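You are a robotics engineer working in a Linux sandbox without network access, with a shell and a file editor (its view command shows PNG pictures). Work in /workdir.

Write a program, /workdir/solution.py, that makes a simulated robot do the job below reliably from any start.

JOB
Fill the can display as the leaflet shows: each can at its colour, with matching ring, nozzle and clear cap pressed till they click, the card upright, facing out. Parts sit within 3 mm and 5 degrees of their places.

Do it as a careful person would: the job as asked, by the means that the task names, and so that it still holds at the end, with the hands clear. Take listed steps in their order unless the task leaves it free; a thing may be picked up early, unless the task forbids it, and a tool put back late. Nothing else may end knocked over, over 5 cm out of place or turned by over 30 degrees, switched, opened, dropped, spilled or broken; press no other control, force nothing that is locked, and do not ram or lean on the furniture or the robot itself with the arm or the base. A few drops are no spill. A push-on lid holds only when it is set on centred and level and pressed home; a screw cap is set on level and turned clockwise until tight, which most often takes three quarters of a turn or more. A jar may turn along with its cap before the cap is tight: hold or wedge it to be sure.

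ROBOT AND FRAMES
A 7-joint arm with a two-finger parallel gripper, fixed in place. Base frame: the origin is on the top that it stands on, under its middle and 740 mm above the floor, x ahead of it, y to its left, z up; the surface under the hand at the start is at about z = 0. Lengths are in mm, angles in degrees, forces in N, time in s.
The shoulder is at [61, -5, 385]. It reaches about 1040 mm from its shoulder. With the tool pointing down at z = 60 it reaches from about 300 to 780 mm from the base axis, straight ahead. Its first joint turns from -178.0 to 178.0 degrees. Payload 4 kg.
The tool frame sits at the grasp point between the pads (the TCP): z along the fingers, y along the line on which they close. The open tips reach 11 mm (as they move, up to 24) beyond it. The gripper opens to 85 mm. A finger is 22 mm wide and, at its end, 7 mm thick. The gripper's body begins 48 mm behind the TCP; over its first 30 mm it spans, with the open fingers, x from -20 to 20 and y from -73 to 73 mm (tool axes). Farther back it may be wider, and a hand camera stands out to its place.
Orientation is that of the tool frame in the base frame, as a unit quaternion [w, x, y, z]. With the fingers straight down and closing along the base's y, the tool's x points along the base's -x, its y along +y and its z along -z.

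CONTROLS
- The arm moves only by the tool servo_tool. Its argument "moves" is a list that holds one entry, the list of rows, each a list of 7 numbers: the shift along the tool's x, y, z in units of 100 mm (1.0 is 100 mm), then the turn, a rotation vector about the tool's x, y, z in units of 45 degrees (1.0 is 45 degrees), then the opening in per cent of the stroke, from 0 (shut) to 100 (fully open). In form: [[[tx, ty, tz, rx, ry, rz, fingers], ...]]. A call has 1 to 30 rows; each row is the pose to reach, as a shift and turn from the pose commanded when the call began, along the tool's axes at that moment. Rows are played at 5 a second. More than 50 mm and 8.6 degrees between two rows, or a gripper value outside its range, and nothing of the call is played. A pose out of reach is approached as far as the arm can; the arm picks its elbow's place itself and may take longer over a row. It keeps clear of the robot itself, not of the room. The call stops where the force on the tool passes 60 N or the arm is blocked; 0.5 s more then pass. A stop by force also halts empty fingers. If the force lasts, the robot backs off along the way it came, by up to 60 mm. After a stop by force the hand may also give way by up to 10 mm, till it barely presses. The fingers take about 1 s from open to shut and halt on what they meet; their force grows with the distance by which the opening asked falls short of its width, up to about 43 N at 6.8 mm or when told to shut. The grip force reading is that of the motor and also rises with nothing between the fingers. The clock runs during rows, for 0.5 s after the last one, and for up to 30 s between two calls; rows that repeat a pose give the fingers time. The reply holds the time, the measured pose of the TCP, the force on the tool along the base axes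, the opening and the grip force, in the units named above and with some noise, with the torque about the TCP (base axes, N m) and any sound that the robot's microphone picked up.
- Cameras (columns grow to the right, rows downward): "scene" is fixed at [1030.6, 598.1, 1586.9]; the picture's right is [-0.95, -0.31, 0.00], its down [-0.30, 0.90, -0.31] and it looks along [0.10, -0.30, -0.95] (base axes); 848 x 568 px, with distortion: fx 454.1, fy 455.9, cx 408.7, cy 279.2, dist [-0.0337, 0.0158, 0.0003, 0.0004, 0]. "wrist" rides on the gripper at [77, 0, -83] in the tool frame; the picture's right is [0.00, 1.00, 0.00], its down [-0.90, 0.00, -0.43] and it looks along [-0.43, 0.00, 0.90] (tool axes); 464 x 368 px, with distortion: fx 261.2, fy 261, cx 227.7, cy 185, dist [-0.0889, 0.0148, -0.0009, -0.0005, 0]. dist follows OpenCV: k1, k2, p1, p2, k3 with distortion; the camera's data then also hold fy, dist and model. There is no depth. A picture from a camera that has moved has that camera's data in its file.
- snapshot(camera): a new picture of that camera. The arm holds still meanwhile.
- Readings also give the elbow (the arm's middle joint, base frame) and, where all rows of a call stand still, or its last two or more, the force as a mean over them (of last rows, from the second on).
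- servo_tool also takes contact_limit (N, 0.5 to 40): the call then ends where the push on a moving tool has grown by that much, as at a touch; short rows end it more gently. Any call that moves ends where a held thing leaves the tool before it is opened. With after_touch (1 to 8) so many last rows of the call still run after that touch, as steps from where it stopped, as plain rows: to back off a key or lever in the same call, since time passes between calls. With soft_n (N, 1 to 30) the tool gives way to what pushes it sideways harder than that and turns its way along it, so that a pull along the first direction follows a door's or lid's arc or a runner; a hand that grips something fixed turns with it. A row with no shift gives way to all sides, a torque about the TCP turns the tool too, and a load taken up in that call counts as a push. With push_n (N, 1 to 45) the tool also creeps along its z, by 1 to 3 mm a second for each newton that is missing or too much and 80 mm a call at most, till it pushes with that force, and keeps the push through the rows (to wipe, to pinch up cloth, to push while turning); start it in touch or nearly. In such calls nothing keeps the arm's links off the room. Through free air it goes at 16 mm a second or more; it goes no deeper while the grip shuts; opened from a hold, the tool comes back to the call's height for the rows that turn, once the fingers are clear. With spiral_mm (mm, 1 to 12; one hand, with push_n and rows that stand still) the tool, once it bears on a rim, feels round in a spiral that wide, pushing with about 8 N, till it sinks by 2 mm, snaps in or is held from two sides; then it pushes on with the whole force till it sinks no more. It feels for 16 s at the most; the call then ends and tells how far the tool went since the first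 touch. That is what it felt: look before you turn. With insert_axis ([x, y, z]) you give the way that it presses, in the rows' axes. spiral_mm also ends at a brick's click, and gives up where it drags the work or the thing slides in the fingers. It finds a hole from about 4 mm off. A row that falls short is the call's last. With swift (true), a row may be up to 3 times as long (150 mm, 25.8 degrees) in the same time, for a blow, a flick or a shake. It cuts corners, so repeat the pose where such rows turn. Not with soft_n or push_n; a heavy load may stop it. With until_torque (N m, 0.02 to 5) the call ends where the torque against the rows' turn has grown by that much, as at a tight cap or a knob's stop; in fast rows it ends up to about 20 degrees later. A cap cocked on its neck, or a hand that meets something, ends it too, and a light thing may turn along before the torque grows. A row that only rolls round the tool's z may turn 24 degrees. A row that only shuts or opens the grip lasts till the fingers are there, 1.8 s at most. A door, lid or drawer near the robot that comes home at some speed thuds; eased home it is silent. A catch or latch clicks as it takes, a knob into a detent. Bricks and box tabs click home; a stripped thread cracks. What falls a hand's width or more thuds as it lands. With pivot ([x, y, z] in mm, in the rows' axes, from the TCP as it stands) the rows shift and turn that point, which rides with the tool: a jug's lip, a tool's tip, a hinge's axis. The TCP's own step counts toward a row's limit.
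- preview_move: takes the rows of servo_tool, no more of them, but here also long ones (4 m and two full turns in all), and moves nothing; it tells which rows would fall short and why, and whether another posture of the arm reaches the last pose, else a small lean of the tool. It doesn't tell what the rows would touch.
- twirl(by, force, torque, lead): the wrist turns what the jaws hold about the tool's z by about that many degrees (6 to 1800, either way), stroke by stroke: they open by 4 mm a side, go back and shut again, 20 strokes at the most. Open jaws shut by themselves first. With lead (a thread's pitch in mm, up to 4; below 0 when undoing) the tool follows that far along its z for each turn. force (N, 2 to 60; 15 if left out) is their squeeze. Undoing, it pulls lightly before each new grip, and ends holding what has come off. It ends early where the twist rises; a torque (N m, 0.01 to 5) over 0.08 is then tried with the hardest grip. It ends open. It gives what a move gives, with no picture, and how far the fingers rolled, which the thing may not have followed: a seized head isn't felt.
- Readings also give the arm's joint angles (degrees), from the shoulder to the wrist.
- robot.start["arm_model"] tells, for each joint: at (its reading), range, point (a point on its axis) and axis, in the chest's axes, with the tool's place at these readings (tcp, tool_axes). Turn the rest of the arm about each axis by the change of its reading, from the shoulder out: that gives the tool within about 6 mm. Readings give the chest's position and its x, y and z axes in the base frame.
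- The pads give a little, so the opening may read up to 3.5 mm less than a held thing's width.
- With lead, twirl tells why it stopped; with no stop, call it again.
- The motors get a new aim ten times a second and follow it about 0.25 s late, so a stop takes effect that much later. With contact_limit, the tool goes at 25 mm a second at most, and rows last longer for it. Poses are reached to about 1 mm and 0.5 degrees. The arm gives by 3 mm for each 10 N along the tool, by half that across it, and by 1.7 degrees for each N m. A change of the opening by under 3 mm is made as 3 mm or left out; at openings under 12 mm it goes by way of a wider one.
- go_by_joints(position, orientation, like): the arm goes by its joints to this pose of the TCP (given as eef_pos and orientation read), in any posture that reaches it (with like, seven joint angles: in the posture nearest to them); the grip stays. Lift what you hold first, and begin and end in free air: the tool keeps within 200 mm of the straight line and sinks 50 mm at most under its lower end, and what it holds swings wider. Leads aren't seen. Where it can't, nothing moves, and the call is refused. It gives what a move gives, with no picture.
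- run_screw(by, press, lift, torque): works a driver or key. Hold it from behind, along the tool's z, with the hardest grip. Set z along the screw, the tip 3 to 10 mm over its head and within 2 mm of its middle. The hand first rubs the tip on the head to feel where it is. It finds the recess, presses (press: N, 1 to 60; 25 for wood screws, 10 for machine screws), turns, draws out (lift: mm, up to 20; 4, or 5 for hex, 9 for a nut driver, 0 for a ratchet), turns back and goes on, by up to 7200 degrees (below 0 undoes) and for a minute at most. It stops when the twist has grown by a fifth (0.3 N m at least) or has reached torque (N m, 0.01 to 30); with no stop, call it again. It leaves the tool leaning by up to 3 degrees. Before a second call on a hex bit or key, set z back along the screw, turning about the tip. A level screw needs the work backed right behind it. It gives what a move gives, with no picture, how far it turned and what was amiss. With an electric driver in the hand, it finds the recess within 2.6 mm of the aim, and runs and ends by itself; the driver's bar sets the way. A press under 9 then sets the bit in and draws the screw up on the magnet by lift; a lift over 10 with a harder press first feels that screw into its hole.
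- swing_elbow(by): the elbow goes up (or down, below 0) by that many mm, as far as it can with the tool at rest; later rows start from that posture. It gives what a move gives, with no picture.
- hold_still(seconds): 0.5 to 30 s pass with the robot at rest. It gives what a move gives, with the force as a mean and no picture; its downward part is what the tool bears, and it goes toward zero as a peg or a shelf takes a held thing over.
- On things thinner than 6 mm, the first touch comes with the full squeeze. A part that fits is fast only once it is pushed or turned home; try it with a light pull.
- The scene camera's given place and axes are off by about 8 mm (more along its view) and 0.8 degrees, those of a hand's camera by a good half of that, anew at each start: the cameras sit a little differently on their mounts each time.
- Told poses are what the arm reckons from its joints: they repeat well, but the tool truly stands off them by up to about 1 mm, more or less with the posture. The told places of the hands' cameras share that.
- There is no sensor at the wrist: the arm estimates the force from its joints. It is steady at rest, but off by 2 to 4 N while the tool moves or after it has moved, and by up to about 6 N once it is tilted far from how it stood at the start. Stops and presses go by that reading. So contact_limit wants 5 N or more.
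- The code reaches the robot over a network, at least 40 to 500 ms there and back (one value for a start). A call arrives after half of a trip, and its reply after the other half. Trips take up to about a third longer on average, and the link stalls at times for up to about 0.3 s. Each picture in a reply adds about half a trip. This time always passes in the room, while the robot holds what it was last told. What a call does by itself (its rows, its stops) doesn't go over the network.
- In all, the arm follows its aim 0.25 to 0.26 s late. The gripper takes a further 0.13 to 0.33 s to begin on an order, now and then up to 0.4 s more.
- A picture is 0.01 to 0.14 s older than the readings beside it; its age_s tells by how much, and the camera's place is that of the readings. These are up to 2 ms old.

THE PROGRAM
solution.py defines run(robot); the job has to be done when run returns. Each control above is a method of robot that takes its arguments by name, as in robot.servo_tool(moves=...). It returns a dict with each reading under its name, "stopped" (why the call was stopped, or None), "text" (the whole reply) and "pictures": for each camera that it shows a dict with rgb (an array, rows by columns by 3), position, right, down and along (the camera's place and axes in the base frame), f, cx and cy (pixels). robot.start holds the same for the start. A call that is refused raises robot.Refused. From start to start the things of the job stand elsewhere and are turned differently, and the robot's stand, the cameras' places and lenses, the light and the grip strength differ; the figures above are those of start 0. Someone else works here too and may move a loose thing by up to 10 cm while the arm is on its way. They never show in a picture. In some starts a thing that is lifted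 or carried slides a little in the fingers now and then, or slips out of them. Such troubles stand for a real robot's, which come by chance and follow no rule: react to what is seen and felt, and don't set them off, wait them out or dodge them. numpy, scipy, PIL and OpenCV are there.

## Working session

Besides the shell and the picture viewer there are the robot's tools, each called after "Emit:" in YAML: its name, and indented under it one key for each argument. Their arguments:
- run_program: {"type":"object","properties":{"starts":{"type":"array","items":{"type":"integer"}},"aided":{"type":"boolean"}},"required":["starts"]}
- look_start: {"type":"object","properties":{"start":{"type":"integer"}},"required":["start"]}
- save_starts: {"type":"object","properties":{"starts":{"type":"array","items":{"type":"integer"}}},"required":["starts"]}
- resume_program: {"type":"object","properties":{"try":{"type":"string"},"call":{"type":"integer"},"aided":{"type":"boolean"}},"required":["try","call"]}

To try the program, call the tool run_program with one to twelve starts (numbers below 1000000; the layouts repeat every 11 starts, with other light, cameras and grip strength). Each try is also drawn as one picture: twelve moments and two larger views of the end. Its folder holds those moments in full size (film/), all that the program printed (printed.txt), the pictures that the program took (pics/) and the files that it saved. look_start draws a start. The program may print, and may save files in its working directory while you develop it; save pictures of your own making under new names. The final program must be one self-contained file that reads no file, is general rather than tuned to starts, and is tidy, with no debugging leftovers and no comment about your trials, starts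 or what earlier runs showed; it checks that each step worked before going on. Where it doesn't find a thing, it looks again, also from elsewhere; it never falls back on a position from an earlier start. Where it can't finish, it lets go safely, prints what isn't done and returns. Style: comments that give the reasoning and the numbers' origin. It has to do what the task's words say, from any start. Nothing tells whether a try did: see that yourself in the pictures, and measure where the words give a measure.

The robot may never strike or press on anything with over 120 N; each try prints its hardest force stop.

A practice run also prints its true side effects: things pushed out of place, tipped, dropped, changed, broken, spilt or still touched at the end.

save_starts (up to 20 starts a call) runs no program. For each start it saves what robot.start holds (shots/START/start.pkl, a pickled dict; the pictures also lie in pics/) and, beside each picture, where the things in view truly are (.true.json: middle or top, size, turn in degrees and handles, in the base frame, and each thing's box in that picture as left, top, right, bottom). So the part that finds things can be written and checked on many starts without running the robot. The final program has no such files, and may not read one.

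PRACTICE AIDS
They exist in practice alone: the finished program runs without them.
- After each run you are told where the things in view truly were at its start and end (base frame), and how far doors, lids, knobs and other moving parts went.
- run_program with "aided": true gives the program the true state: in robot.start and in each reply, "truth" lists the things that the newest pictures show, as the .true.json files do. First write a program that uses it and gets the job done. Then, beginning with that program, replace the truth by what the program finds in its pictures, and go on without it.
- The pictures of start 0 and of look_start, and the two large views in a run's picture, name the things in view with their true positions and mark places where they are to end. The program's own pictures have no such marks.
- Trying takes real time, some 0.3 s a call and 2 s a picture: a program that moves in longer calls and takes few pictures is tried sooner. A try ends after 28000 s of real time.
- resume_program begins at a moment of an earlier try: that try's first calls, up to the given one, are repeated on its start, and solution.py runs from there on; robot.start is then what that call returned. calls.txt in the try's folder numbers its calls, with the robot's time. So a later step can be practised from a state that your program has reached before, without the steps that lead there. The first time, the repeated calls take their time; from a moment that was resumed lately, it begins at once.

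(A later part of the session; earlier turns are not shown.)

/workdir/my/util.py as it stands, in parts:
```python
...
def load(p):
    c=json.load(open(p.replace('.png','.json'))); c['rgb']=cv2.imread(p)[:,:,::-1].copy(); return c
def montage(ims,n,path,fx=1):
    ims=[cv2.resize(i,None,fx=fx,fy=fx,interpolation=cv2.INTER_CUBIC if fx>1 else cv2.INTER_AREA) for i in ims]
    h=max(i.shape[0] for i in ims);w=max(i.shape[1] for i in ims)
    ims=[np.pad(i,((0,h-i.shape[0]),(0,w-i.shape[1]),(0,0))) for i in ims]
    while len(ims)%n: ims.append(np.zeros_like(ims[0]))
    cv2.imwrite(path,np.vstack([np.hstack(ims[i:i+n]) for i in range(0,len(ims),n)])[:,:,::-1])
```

```bash
cd /workdir; ls; cat my/util.py; cat my/base.py
```

```text
my
pics
runs
shots
solution.py
start0
import numpy as np, cv2, json, pickle
def K(c): return np.array([[c['f'],0,c['cx']],[0,c.get('fy',c['f']),c['cy']],[0,0,1.]])
def Rm(c): return np.array([c['right'],c['down'],c['along']],float).T
def ray(c,uv):
    p=cv2.undistortPoints(np.array(uv,float).reshape(-1,1,2),K(c),np.array(c['dist'],float)).reshape(-1,2)
    return np.c_[p,np.ones(len(p))]@Rm(c).T
def hit(c,uv,z):
    d=ray(c,uv); o=np.array(c['position'],float)
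    return o+d*((z-o[2])/d[:,2])[:,None]
def proj(c,P):
    Q=(np.array(P,float).reshape(-1,3)-c['position'])@Rm(c)
    return cv2.projectPoints(Q,np.zeros(3),np.zeros(3),K(c),np.array(c['dist'],float))[0].reshape(-1,2)
def tri(obs):
    A=np.zeros((3,3));b=np.zeros(3)
    for c,uv in obs:
        d=ray(c,[uv])[0];d/=np.linalg.norm(d);M=np.eye(3)-np.outer(d,d);A+=M;b+=M@np.array(c['position'],float)
    return np.linalg.solve(A,b)
def start(s): return pickle.load(open(f'/workdir/shots/{s}/start.pkl','rb'))
def load(p):
    c=json.load(open(p.replace('.png','.json'))); c['rgb']=cv2.imread(p)[:,:,::-1].copy(); return c
def montage(ims,n,path,fx=1):
    ims=[cv2.resize(i,None,fx=fx,fy=fx,interpolation=cv2.INTER_CUBIC if fx>1 else cv2.INTER_AREA) for i in ims]
    h=max(i.shape[0] for i in ims);w=max(i.shape[1] for i in ims)
    ims=[np.pad(i,((0,h-i.shape[0]),(0,w-i.shape[1]),(0,0))) for i in ims]
    while len(ims)%n: ims.append(np.zeros_like(ims[0]))
    cv2.imwrite(path,np.vstack([np.hstack(ims[i:i+n]) for i in range(0,len(ims),n)])[:,:,::-1])
import numpy as np, time
from scipy.spatial.transform import Rotation as Rot
np.set_printoptions(suppress=True,precision=2,linewidth=160)
def unit(v): v=np.array(v,float); return v/np.linalg.norm(v)
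def quatR(q): return Rot.from_quat([q[1],q[2],q[3],q[0]]).as_matrix()
def Rquat(R): q=Rot.from_matrix(R).as_quat(); return [float(q[3]),float(q[0]),float(q[1]),float(q[2])]
def rv(v): return Rot.from_rotvec(v).as_matrix()
def down(yaw,tilt=0):
    """fingers down; camera looks towards heading yaw; tilt leans the fingers towards that heading"""
    R0=np.diag([-1.,1,-1])
    return rv([0,0,np.radians(yaw)])@rv([0,-np.radians(tilt),0])@R0
class Arm:
    def __init__(s,robot):
        s.r=robot; s.take(robot.start); s.grip=100
    def take(s,r):
        s.last=r; s.p=np.array(r['eef_pos'],float); s.R=quatR(r['orientation']); return r
    def rows(s,p,R,grip=None,step=45,turn=8):
        if grip is not None: s.grip=grip
        d=s.R.T@(np.array(p,float)-s.p); w=Rot.from_matrix(s.R.T@R).as_rotvec()
        n=int(max(1,np.ceil(np.linalg.norm(d)/step),np.ceil(np.degrees(np.linalg.norm(w))/turn)))
        return [[*(d*k/n/100),*(np.degrees(w)*k/n/45),s.grip] for k in range(1,n+1)]
    def move(s,p,R=None,grip=None,step=45,**kw):
        R=s.R if R is None else R
        rows=s.rows(p,R,grip,step)
        while len(rows)>30:
            s.take(s.r.servo_tool(moves=[[list(map(float,x)) for x in rows[:25]]],**kw)); rows=s.rows(p,R,grip,step)
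        r=s.take(s.r.servo_tool(moves=[[list(map(float,x)) for x in rows]],**kw))
        print('move',np.array(p),'err',s.p-p,'%.2f'%np.degrees(Rot.from_matrix(s.R.T@R).magnitude()),'F',r['force'],r['stopped'],'t',r['time'])
        return r
    def campose(s,target,dist,yaw,pitch):
        """camera looks at target from dist; pitch: optical axis from straight down towards heading yaw"""
        R=down(yaw,pitch-25.5); a=R@unit([-.43,0,.903])
        return np.array(target)-dist*a-R@np.array([77,0,-83.]),R
    def snap(s,cam='wrist'):
        return s.r.snapshot(camera=cam)
    def goto(s,p,R,flip=None):
        qs=ik(p,R); q0=np.array(s.last['joint angles'])
        if not qs: print('NO IK',p); return None
        q=min(qs,key=lambda q:np.abs(q-q0).max()) if flip is None else qs[flip]
        try: r=s.take(s.r.go_by_joints(position=[float(x) for x in p],orientation=Rquat(R),like=[float(x) for x in q]))
        except s.r.Refused as e: print('refused',e,q); return None
        print('goto',np.array(p),'err',s.p-p,'%.2f'%np.degrees(Rot.from_matrix(s.R.T@R).magnitude()),'F',r['force'],r['stopped'],'t',r['time'],q,r['joint angles'])
        return r
LIM=np.array([175,126,175,145,175,117,175.])
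def ik(p,R):
    W=np.array(p)-309.5*R[:,2]-[60,0,384.8]; r=np.hypot(W[0],W[1]); d=np.linalg.norm(W)
    c=(d*d-420.8**2-314.4**2)/(2*420.8*314.4)
    if c>.999 or c<np.cos(np.radians(145)): return []
    q4=np.arccos(c); q1=np.arctan2(W[1],W[0]); q2=np.arctan2(r,W[2])-np.arctan2(314.4*np.sin(q4),420.8+314.4*c)
    M=(rv([0,0,q1])@rv([0,q2+q4,0])).T@R@rv([0,0,np.pi])
    a,b,g=np.arctan2(M[1,2],M[0,2]),np.arccos(M[2,2]),np.arctan2(M[2,1],-M[2,0])
    out=[]
    for w in ((a,b,g),(a+np.pi,-b,g+np.pi)):
        q=(np.degrees([q1,q2,0,q4,-w[0],w[1],-w[2]])+180)%360-180
        if (np.abs(q)<LIM).all(): out.append(q)
    return out
def brief(r):
    return ' | '.join(l for l in r['text'].split('\n') if not l.startswith(('chest','elbow','joint','orient')))
def _hold(s,grip,n=3,**kw):
    s.grip=grip
    r=s.take(s.r.servo_tool(moves=[[[0,0,0,0,0,0,grip]]*n],**kw)); print('   hold',kw,brief(r)); return r
Arm.hold=_hold
def _touch(s,dz,lim=8,**kw):
    rows=s.rows(s.p+[0,0,-dz],s.R,step=5)
    r=s.take(s.r.servo_tool(moves=[[list(map(float,x)) for x in rows]],contact_limit=lim,**kw)); print('   touch',brief(r)); return r
Arm.touch=_touch
def _fine(s,p,R=None,grip=None):
    R=s.R if R is None else R
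    if grip is not None: s.grip=grip
    for i in range(3):
        rows=s.rows(p,R,step=30); rows+=[rows[-1]]*2
        r=s.take(s.r.servo_tool(moves=[[list(map(float,x)) for x in rows]]))
        e=s.p-p; print('  fine',np.array(p),e,'%.2f'%np.degrees(Rot.from_matrix(s.R.T@R).magnitude()),r['stopped'],r.get('heard'))
        if np.linalg.norm(e)<.4: break
Arm.fine=_fine
def _steps(s,n,dz,fmax):
    for i in range(n):
        r=s.take(s.r.servo_tool(moves=[[[0,0,dz/100,0,0,0,s.grip]]*3])); print('    step',s.p,r['mean force'],r['moment'],r['opening'],r.get('heard'),r['stopped'])
        if r['mean force'][2]>fmax: break
Arm.steps=_steps
```

```bash
cd /workdir; cat my/m1.py my/stats.py; cat solution.py | tail -80; ls runs; ls runs/008_start0 runs/008_start0/pics; cat shots/0/pics/000_scene.true.json | head -80
```

```text
import sys; sys.path.insert(0,'/workdir/my')
from util import *
def ortho(c,cen,yaw,z,w,h,s):
    u,v=np.meshgrid((np.arange(int(w*s))+.5)/s-w/2,h/2-(np.arange(int(h*s))+.5)/s)
    a=np.radians(yaw); P=np.stack([cen[0]+u*np.cos(a)-v*np.sin(a),cen[1]+u*np.sin(a)+v*np.cos(a),u*0+z],-1)
    uv=proj(c,P).reshape(*u.shape,2).astype(np.float32)
    return cv2.remap(c['rgb'],uv[...,0],uv[...,1],cv2.INTER_CUBIC)
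if __name__=='__main__':
    ims=[ortho(load(f),(557,91),141,30,330,135,4) for f in ('runs/004_start4/pics/007_wrist.png','runs/003_start4/pics/004_wrist.png')]
    for im in ims:
        for x in range(-160,161,10): cv2.line(im,(int((x+165)*4),0),(int((x+165)*4),20 if x%50==0 else 8),(255,255,0))
        for y in range(-60,61,10): cv2.line(im,(0,int((67.5-y)*4)),(20 if y%50==0 else 8,int((67.5-y)*4)),(255,255,0))
    montage(ims,1,'my/a.png')
import sys,glob; sys.path.insert(0,'/workdir/my')
from util import *
from collections import defaultdict
np.set_printoptions(suppress=True,precision=2,linewidth=160)
S=defaultdict(list)
for s in range(12):
    T=json.load(open(f'shots/{s}/pics/000_scene.true.json'))['things']
    for f in sorted(glob.glob(f'runs/008_start{s}/pics/*wrist.png')):
        c=load(f); im=cv2.GaussianBlur(c['rgb'].astype(np.float32),(0,0),.7); eye=np.array(c['position'])
        def add(k,P):
            for u,v in proj(c,P):
                if 5<u<458 and 5<v<235 and (np.array(P).reshape(-1,3)[0]-eye)@c['along']>100: S[k].append((s,*im[int(v+.5),int(u+.5)]))
        for t in T:
            p=np.array(t['centre']); a=np.radians(t['yaw']); ex=np.array([np.cos(a),np.sin(a),0]); ey=np.array([-ex[1],ex[0],0])
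            if 'holder' in t['name']:
                for x,k in zip((-108,-36,36,108),('red','yellow','green','blue')): add(k+' patch',p+ex*x-ey*21+[0,0,15])
                add('holder',[p+ex*x+ey*20+[0,0,15] for x in (-72,0,72)])
            elif 'can' in t['name'] and t['tilt']==0:
                d=(eye-p)*[1,1,0]
                if np.linalg.norm(d)>130: add(t['name'].split()[0]+' can',p+22*d/np.linalg.norm(d)+[0,0,-45])
            elif 'nozzle' in t['name']: add('nozzle',p+[0,0,8]); add('wood',[p+[25,0,-8],p+[0,25,-8]])
            elif 'cap' in t['name']:
                if t['foot_top_z'][0]==0: add('cap/table',p+[0,0,19]); add('table',[p+[0,70,-20]])
for k in sorted(S):
    a=np.array(S[k]); hsv=cv2.cvtColor(a[None,:,1:].astype(np.float32)/255,cv2.COLOR_RGB2HSV)[0]
    if 'red' in k: hsv[:,0]=(hsv[:,0]+180)%360-180
    L=np.log(a[:,1:]+8)
    q=lambda x:np.percentile(x,[4,25,50,75,96])
    print(f'{k:13s}',len(a),'H',q(hsv[:,0]).round(),'S',q(hsv[:,1]),'V',q(hsv[:,2]),'r/g',q(L[:,0]-L[:,1]),'b/g',q(L[:,2]-L[:,1]))
        if not qs: print('NO IK',p); return None
        q=min(qs,key=lambda q:np.abs(q-q0).max()) if flip is None else qs[flip]
        try: r=s.take(s.r.go_by_joints(position=[float(x) for x in p],orientation=Rquat(R),like=[float(x) for x in q]))
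        except s.r.Refused as e: print('refused',e,q); return None
        print('goto',np.array(p),'err',s.p-p,'%.2f'%np.degrees(Rot.from_matrix(s.R.T@R).magnitude()),'F',r['force'],r['stopped'],'t',r['time'],q,r['joint angles'])
        return r
LIM=np.array([175,126,175,145,175,117,175.])
def ik(p,R):
    W=np.array(p)-309.5*R[:,2]-[60,0,384.8]; r=np.hypot(W[0],W[1]); d=np.linalg.norm(W)
    c=(d*d-420.8**2-314.4**2)/(2*420.8*314.4)
    if c>.999 or c<np.cos(np.radians(145)): return []
    q4=np.arccos(c); q1=np.arctan2(W[1],W[0]); q2=np.arctan2(r,W[2])-np.arctan2(314.4*np.sin(q4),420.8+314.4*c)
    M=(rv([0,0,q1])@rv([0,q2+q4,0])).T@R@rv([0,0,np.pi])
    a,b,g=np.arctan2(M[1,2],M[0,2]),np.arccos(M[2,2]),np.arctan2(M[2,1],-M[2,0])
    out=[]
    for w in ((a,b,g),(a+np.pi,-b,g+np.pi)):
        q=(np.degrees([q1,q2,0,q4,-w[0],w[1],-w[2]])+180)%360-180
        if (np.abs(q)<LIM).all(): out.append(q)
    return out
def brief(r):
    return ' | '.join(l for l in r['text'].split('\n') if not l.startswith(('chest','elbow','joint','orient')))
def _hold(s,grip,n=3,**kw):
    s.grip=grip
    r=s.take(s.r.servo_tool(moves=[[[0,0,0,0,0,0,grip]]*n],**kw)); print('   hold',kw,brief(r)); return r
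Arm.hold=_hold
def _touch(s,dz,lim=8,**kw):
    rows=s.rows(s.p+[0,0,-dz],s.R,step=5)
    r=s.take(s.r.servo_tool(moves=[[list(map(float,x)) for x in rows]],contact_limit=lim,**kw)); print('   touch',brief(r)); return r
Arm.touch=_touch
def _fine(s,p,R=None,grip=None):
    R=s.R if R is None else R
    if grip is not None: s.grip=grip
    for i in range(3):
        rows=s.rows(p,R,step=30); rows+=[rows[-1]]*2
        r=s.take(s.r.servo_tool(moves=[[list(map(float,x)) for x in rows]]))
        e=s.p-p; print('  fine',np.array(p),e,'%.2f'%np.degrees(Rot.from_matrix(s.R.T@R).magnitude()),r['stopped'],r.get('heard'))
        if np.linalg.norm(e)<.4: break
Arm.fine=_fine
def _steps(s,n,dz,fmax):
    for i in range(n):
        r=s.take(s.r.servo_tool(moves=[[[0,0,dz/100,0,0,0,s.grip]]*3])); print('    step',s.p,r['mean force'],r['moment'],r['opening'],r.get('heard'),r['stopped'])
        if r['mean force'][2]>fmax: break
Arm.steps=_steps
def run(robot):
    import builtins,pickle
    global print
    f=open('log.txt','w'); print=lambda *a,**k: builtins.print(*a,file=f,flush=True)
    a=Arm(robot)
    H=np.array([505,114,0.]); Rh=rv([0,0,np.radians(-30)])
    pk=H+Rh@[108,18,0]
    def trial(name,z0,zs,offs,R):
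        for o in offs:
            p=np.array([*pk[:2],z0])+[*o,0]
            a.fine(p,R); e=a.p-[*pk[:2],0]
            rows=[[0,0,k*.03,0,0,0,a.grip] for k in range(1,int((z0-zs+10)/3)+1)]
            r=a.take(robot.servo_tool(moves=[rows],contact_limit=7))
            print('TRIAL',name,o,'start off',e[:2],'end',a.p-[*pk[:2],zs],r['force'],r.get('heard'))
            a.snap()
            if r.get('heard'): return
            a.take(robot.servo_tool(moves=[[[0,0,-(z0-a.p[2])/100,0,0,0,a.grip]]*3]))
    a.move(a.p+[0,0,40])
    a.goto([551,-112,300],down(90)); R=down(180); a.goto([551,-112,200],R)
    a.fine([551,-112,98],R); a.hold(0,1)
    a.move([551,-112,220],R)
    a.move([*pk[:2],220],R); a.fine([*pk[:2],130],R)
    trial('can',126,98,[(0,0),(1.5,0),(-1.5,0),(2.5,0),(-2.5,0),(3.5,0),(-3.5,0),(0,0)],R)
    a.touch(45)
    a.hold(100,1); a.fine([*pk[:2],160],R); a.snap(); a.move([*pk[:2],220],R)
    for name,xy,z,op,z0,zs in (('ring',[464,327],8,70,160,136.6),('nozzle',[605,412],8,40,166,153),('cap',[534,460],8,85,166,148)):
        tip={'ring':24,'nozzle':27,'cap':40}[name]
        R=down(200)
        a.goto([*xy,200],R); a.move([*xy,80],R,grip=op); a.fine([*xy,z+tip],R); a.hold(0,1)
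        a.move([*xy,220],R)
        a.goto([*pk[:2],220],R); a.fine([*pk[:2],z0+10],R); a.snap()
        trial(name,z0,zs,[(0,0),(1,0),(-1,0),(0,1.5),(0,-1.5),(2,0),(-2,0),(3,0),(-3,0),(4,0),(-4,0)],R)
        a.fine([*pk[:2],z0],R)
        a.touch(40)
        r=a.hold(0,10,push_n=24); a.snap()
        r=a.take(robot.servo_tool(moves=[[[0,0,-.02*k,0,0,0,0] for k in (1,2,3,3,3)]])); print(brief(r))
        a.hold(op,1); a.fine([*pk[:2],175],R); a.snap(); a.move([*pk[:2],220],R)
002_start1
003_start4
004_start4
005_start4
006_start0
007_start0
008_start0
008_start1
008_start10
008_start11
008_start2
008_start3
008_start4
008_start5
008_start6
008_start7
008_start8
008_start9
009_start5
010_start11
runs/008_start0:
calls.txt
film
film.png
log.txt
pics
printed.txt
solution.py

runs/008_start0/pics:
000_scene.json
000_scene.png
000_wrist.json
000_wrist.png
005_wrist.json
005_wrist.png
007_wrist.json
007_wrist.png
010_wrist.json
010_wrist.png
012_wrist.json
012_wrist.png
015_wrist.json
015_wrist.png
017_wrist.json
017_wrist.png
020_wrist.json
020_wrist.png
022_wrist.json
022_wrist.png
{"time_s": 0.0, "things": [{"name": "can display holder", "centre": [505.0, 114.0, 15.0], "size": [300.0, 105.0, 30.0], "yaw": -30.0, "tilt": 0, "foot_top_z": [0.0, 30.0], "box": [543, 297, 629, 383]}, {"name": "red pocket can", "centre": [406.0, -227.0, 71.0], "size": [45.0, 45.0, 125.0], "yaw": 144.0, "tilt": 0, "foot_top_z": [8.0, 133.0], "box": [622, 246, 648, 266]}, {"name": "yellow pocket can", "centre": [510.0, -186.0, 71.0], "size": [45.0, 45.0, 125.0], "yaw": -177.0, "tilt": 0, "foot_top_z": [8.0, 133.0], "box": [593, 247, 617, 268]}, {"name": "green pocket can", "centre": [414.0, -133.0, 71.0], "size": [45.0, 45.0, 125.0], "yaw": -153.0, "tilt": 0, "foot_top_z": [8.0, 133.0], "box": [616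, 269, 642, 289]}, {"name": "blue pocket can", "centre": [551.0, -112.0, 71.0], "size": [45.0, 45.0, 125.0], "yaw": -168.0, "tilt": 0, "foot_top_z": [8.0, 133.0], "box": [579, 262, 602, 283]}, {"name": "display card", "centre": [603.0, -178.0, 41.0], "size": [110.0, 4.0, 65.0], "yaw": 83.0, "tilt": 0, "foot_top_z": [8.0, 73.0], "box": [569, 238, 586, 270]}, {"name": "red colour ring", "centre": [538.0, 316.0, 14.0], "size": [39.0, 39.0, 12.0], "yaw": 101.0, "tilt": 0, "foot_top_z": [8.0, 20.0], "box": [557, 386, 570, 398]}, {"name": "spray nozzle", "centre": [605.0, 412.0, 16.0], "size": [15.0, 15.0, 16.0], "yaw": 90.0, "tilt": 0, "foot_top_z": [8.0, 24.0], "box": [535, 411, 541, 417]}, {"name": "clear overcap", "centre": [619.0, 516.0, 28.0], "size": [46.0, 46.0, 39.0], "yaw": 80.0, "tilt": 0, "foot_top_z": [8.0, 47.0], "box": [519, 436, 537, 452]}, {"name": "yellow colour ring", "centre": [366.0, 293.0, 6.0], "size": [39.0, 39.0, 12.0], "yaw": 81.0, "tilt": 0, "foot_top_z": [0.0, 12.0], "box": [607, 396, 620, 408]}, {"name": "spray nozzle", "centre": [528.0, 412.0, 16.0], "size": [15.0, 15.0, 16.0], "yaw": 90.0, "tilt": 0, "foot_top_z": [8.0, 24.0], "box": [558, 419, 564, 423]}, {"name": "clear overcap", "centre": [534.0, 460.0, 28.0], "size": [46.0, 46.0, 39.0], "yaw": 177.0, "tilt": 0, "foot_top_z": [8.0, 47.0], "box": [549, 427, 566, 443]}, {"name": "green colour ring", "centre": [653.0, 432.0, 11.0], "size": [39.0, 39.0, 12.0], "yaw": -86.0, "tilt": 15, "foot_top_z": [0.0, 21.0], "box": [517, 409, 529, 422]}, {"name": "spray nozzle", "centre": [500.0, 415.0, 16.0], "size": [15.0, 15.0, 16.0], "yaw": 170.0, "tilt": 0, "foot_top_z": [8.0, 24.0], "box": [566, 422, 572, 427]}, {"name": "clear overcap", "centre": [384.0, 565.0, 20.0], "size": [46.0, 46.0, 39.0], "yaw":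 106.0, "tilt": 0, "foot_top_z": [0.0, 39.0], "box": [585, 475, 604, 492]}, {"name": "blue colour ring", "centre": [464.0, 327.0, 14.0], "size": [39.0, 39.0, 12.0], "yaw": 139.0, "tilt": 0, "foot_top_z": [8.0, 20.0], "box": [578, 396, 590, 409]}]}
```

```bash
cd /workdir; cat > my/v1.py <<'E'
import sys,glob; sys.path.insert(0,'/workdir/my')
from util import *
fs=sorted(glob.glob(sys.argv[1]))
if len(sys.argv)>4: fs=[fs[int(i)] for i in sys.argv[4].split(',')]
print(fs)
montage([load(f)['rgb'] for f in fs],int(sys.argv[2]),'my/a.png',float(sys.argv[3]))
E
python my/v1.py 'runs/008_start0/pics/*wrist.png' 3 1.2; tail -30 runs/008_start0/solution.py; ls start0/pics runs/00[4567]*/pics runs/010*/pics | grep -v json | tr '\n' ' '
```

```text
['runs/008_start0/pics/000_wrist.png', 'runs/008_start0/pics/005_wrist.png', 'runs/008_start0/pics/007_wrist.png', 'runs/008_start0/pics/010_wrist.png', 'runs/008_start0/pics/012_wrist.png', 'runs/008_start0/pics/015_wrist.png', 'runs/008_start0/pics/017_wrist.png', 'runs/008_start0/pics/020_wrist.png', 'runs/008_start0/pics/022_wrist.png']
def _fine(s,p,R=None,grip=None):
    R=s.R if R is None else R
    if grip is not None: s.grip=grip
    for i in range(3):
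        rows=s.rows(p,R,step=30); rows+=[rows[-1]]*2
        r=s.take(s.r.servo_tool(moves=[[list(map(float,x)) for x in rows]]))
        e=s.p-p; print('  fine',np.array(p),e,'%.2f'%np.degrees(Rot.from_matrix(s.R.T@R).magnitude()),r['stopped'],r.get('heard'))
        if np.linalg.norm(e)<.4: break
Arm.fine=_fine
def _steps(s,n,dz,fmax):
    for i in range(n):
        r=s.take(s.r.servo_tool(moves=[[[0,0,dz/100,0,0,0,s.grip]]*3])); print('    step',s.p,r['mean force'],r['moment'],r['opening'],r.get('heard'),r['stopped'])
        if r['mean force'][2]>fmax: break
Arm.steps=_steps
def run(robot):
    import builtins,pickle
    global print
    f=open('log.txt','w'); print=lambda *a,**k: builtins.print(*a,file=f,flush=True)
    a=Arm(robot); t=time.time()
    a.move(a.p*[1,1,0]+[0,0,400])
    b0=np.degrees(np.arctan2(a.p[1],a.p[0]))
    bs=[-45,-12,21,54]
    if b0>5: bs=bs[::-1]
    def view(b,r,h,pitch):
        R=down(b+180,-pitch-25.5); c=np.array([60+r*np.cos(np.radians(b)),r*np.sin(np.radians(b)),h])
        return c-R@[77,0,-83],R
    a.goto(a.p,down(b0+(-90 if a.last['joint angles'][6]>0 else 90)))
    for b in bs: a.goto(*view(b,360,520,-12)); a.snap()
    for b in bs[::-1]: a.goto(*view(b,520,500,15)); a.snap()
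    builtins.print('real',time.time()-t)
runs/004_start4/pics: 000_scene.png 000_wrist.png 007_wrist.png 009_wrist.png 011_wrist.png 014_wrist.png 016_wrist.png 018_wrist.png 020_wrist.png 023_wrist.png 025_wrist.png 027_wrist.png 029_wrist.png 032_scene.png  runs/005_start4/pics: 000_scene.png 000_wrist.png 007_wrist.png 009_wrist.png 013_wrist.png 015_wrist.png 019_wrist.png 021_wrist.png 026_wrist.png 028_wrist.png 030_wrist.png 034_wrist.png 037_wrist.png 040_wrist.png  runs/006_start0/pics: 000_scene.png 000_wrist.png 006_wrist.png 008_wrist.png 010_wrist.png 013_wrist.png 016_wrist.png 019_wrist.png 022_wrist.png 025_wrist.png 028_wrist.png 031_wrist.png 034_wrist.png 036_wrist.png 038_wrist.png 042_wrist.png 045_wrist.png 048_wrist.png 051_wrist.png 056_wrist.png 058_wrist.png 060_wrist.png 063_wrist.png 067_wrist.png 069_wrist.png 072_wrist.png 075_wrist.png 080_wrist.png 082_wrist.png 084_wrist.png 087_wrist.png 090_wrist.png 092_wrist.png 095_wrist.png 098_wrist.png  runs/007_start0/pics: 000_scene.png 000_wrist.png 017_wrist.png 019_wrist.png 023_wrist.png 036_wrist.png 038_wrist.png 059_wrist.png 065_wrist.png 080_wrist.png 083_wrist.png 103_wrist.png 110_wrist.png 124_wrist.png 127_wrist.png 146_wrist.png 153_wrist.png  runs/010_start11/pics: 000_scene.png 000_wrist.png 022_wrist.png 026_wrist.png 034_wrist.png 041_wrist.png 047_wrist.png 053_wrist.png 058_wrist.png 065_wrist.png 073_wrist.png 089_wrist.png 095_wrist.png 100_wrist.png 104_wrist.png 111_wrist.png 118_wrist.png 125_wrist.png 132_wrist.png 139_wrist.png 146_wrist.png 152_wrist.png 159_wrist.png 167_wrist.png 174_wrist.png 184_wrist.png 189_wrist.png 196_wrist.png 201_wrist.png 208_wrist.png 214_wrist.png 220_wrist.png 226_wrist.png 233_wrist.png 239_wrist.png 244_wrist.png 250_wrist.png 257_wrist.png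 263_wrist.png 277_wrist.png 283_wrist.png 289_wrist.png 295_wrist.png 302_wrist.png 308_wrist.png 315_wrist.png  start0/pics: 000_scene.png 000_wrist.png 
```

View /workdir/my/a.png

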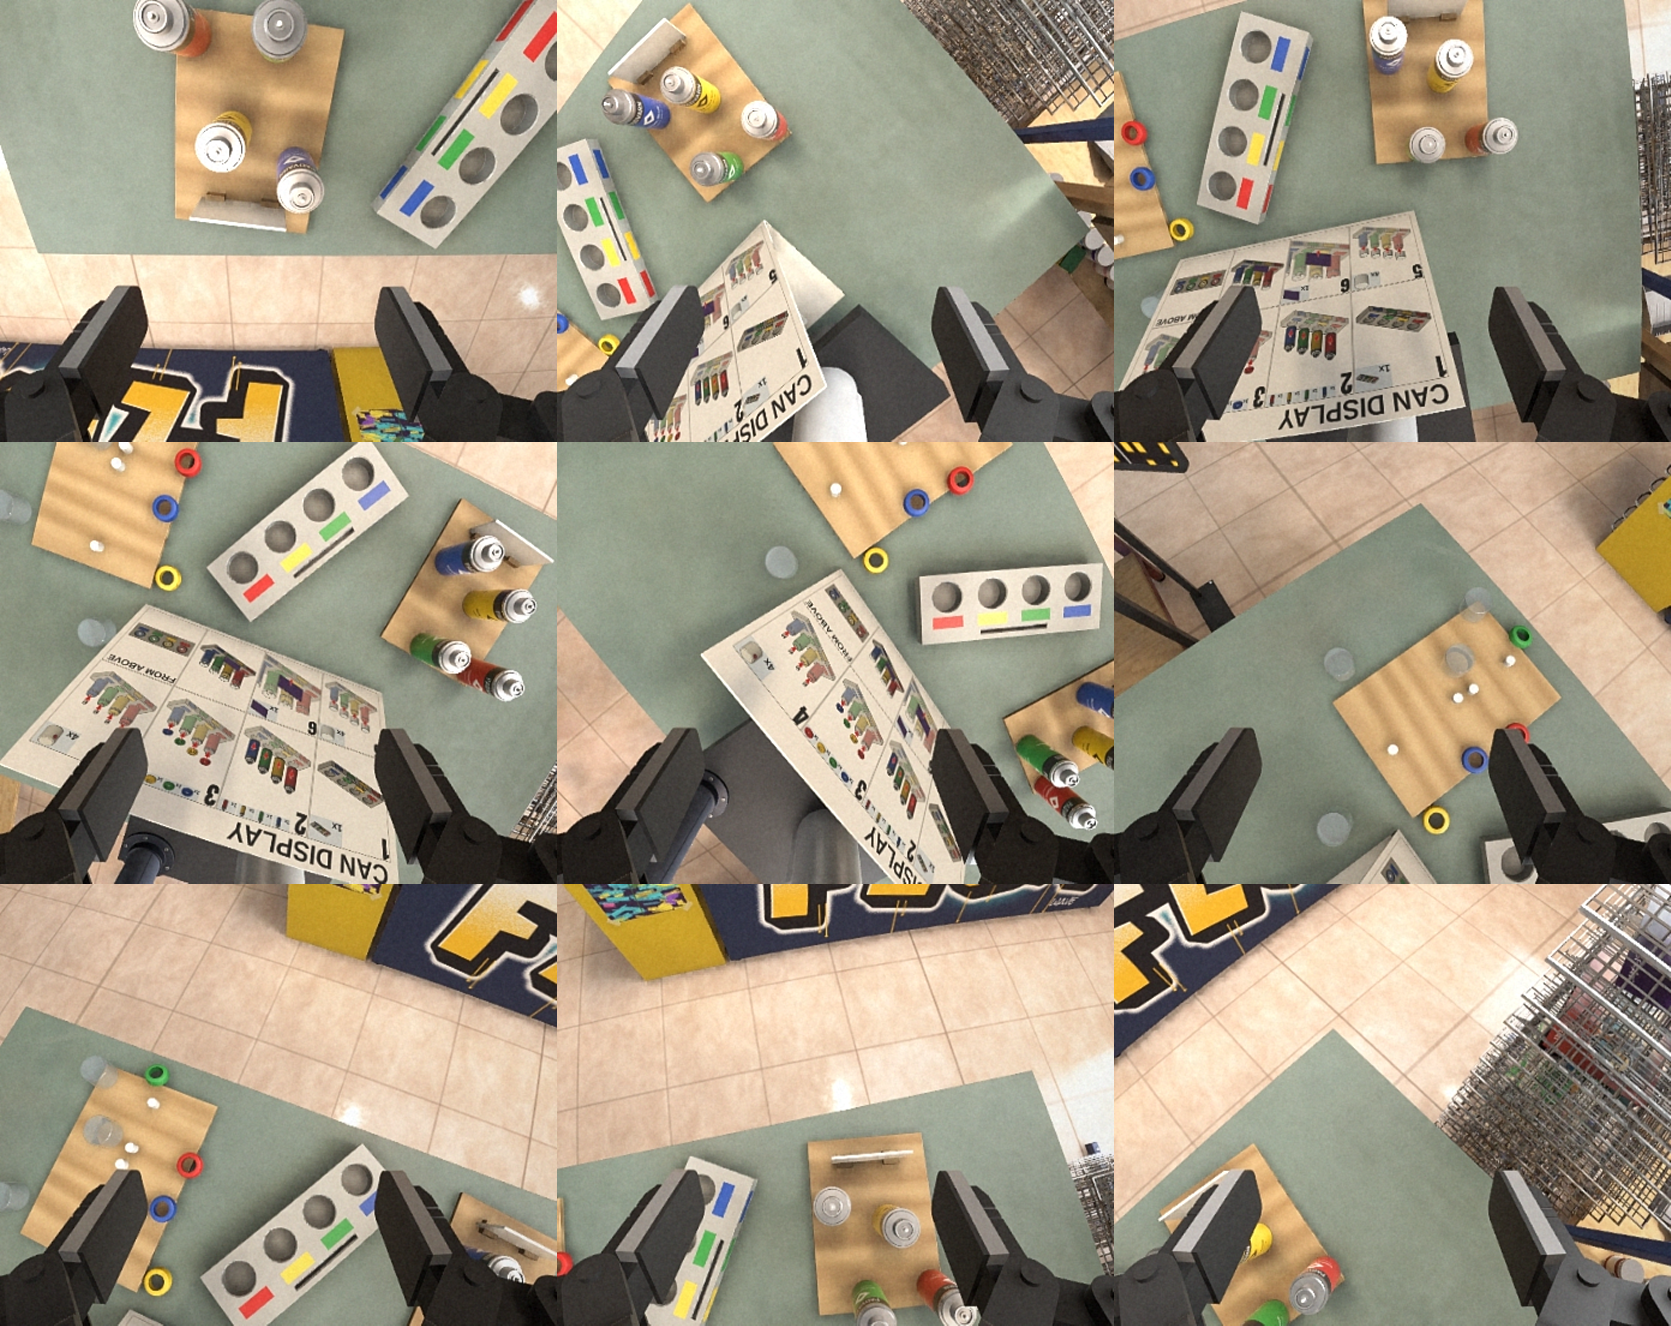

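View /workdir/start0/pics/000_scene.png

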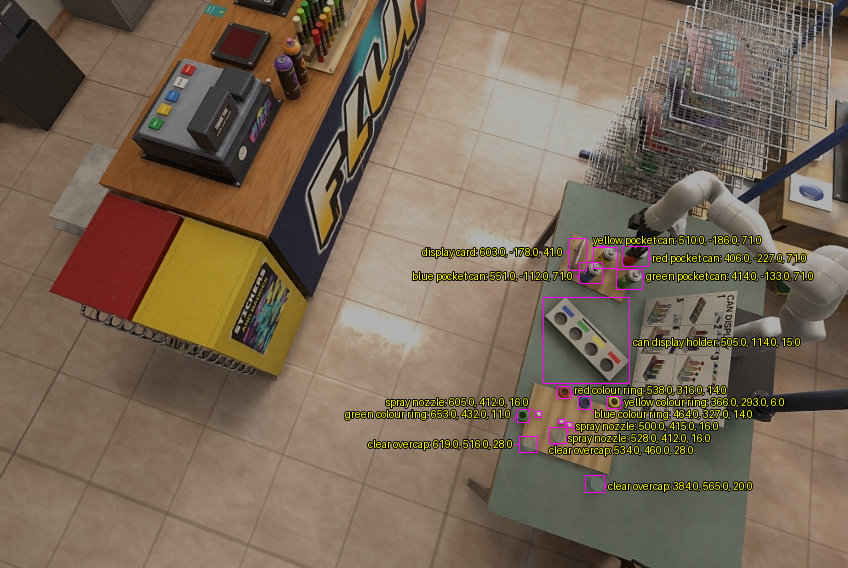

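```bash
cd /workdir; python my/v1.py 'runs/005_start4/pics/*wrist.png' 4 1 1,2,3,4,5,6,7,8,9,10,11,12; cp my/a.png my/b.png;  python my/v1.py 'runs/007_start0/pics/*wrist.png' 4 1 
```

```text
['runs/005_start4/pics/007_wrist.png', 'runs/005_start4/pics/009_wrist.png', 'runs/005_start4/pics/013_wrist.png', 'runs/005_start4/pics/015_wrist.png', 'runs/005_start4/pics/019_wrist.png', 'runs/005_start4/pics/021_wrist.png', 'runs/005_start4/pics/026_wrist.png', 'runs/005_start4/pics/028_wrist.png', 'runs/005_start4/pics/030_wrist.png', 'runs/005_start4/pics/034_wrist.png', 'runs/005_start4/pics/037_wrist.png', 'runs/005_start4/pics/040_wrist.png']
['runs/007_start0/pics/000_wrist.png', 'runs/007_start0/pics/017_wrist.png', 'runs/007_start0/pics/019_wrist.png', 'runs/007_start0/pics/023_wrist.png', 'runs/007_start0/pics/036_wrist.png', 'runs/007_start0/pics/038_wrist.png', 'runs/007_start0/pics/059_wrist.png', 'runs/007_start0/pics/065_wrist.png', 'runs/007_start0/pics/080_wrist.png', 'runs/007_start0/pics/083_wrist.png', 'runs/007_start0/pics/103_wrist.png', 'runs/007_start0/pics/110_wrist.png', 'runs/007_start0/pics/124_wrist.png', 'runs/007_start0/pics/127_wrist.png', 'runs/007_start0/pics/146_wrist.png', 'runs/007_start0/pics/153_wrist.png']
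```

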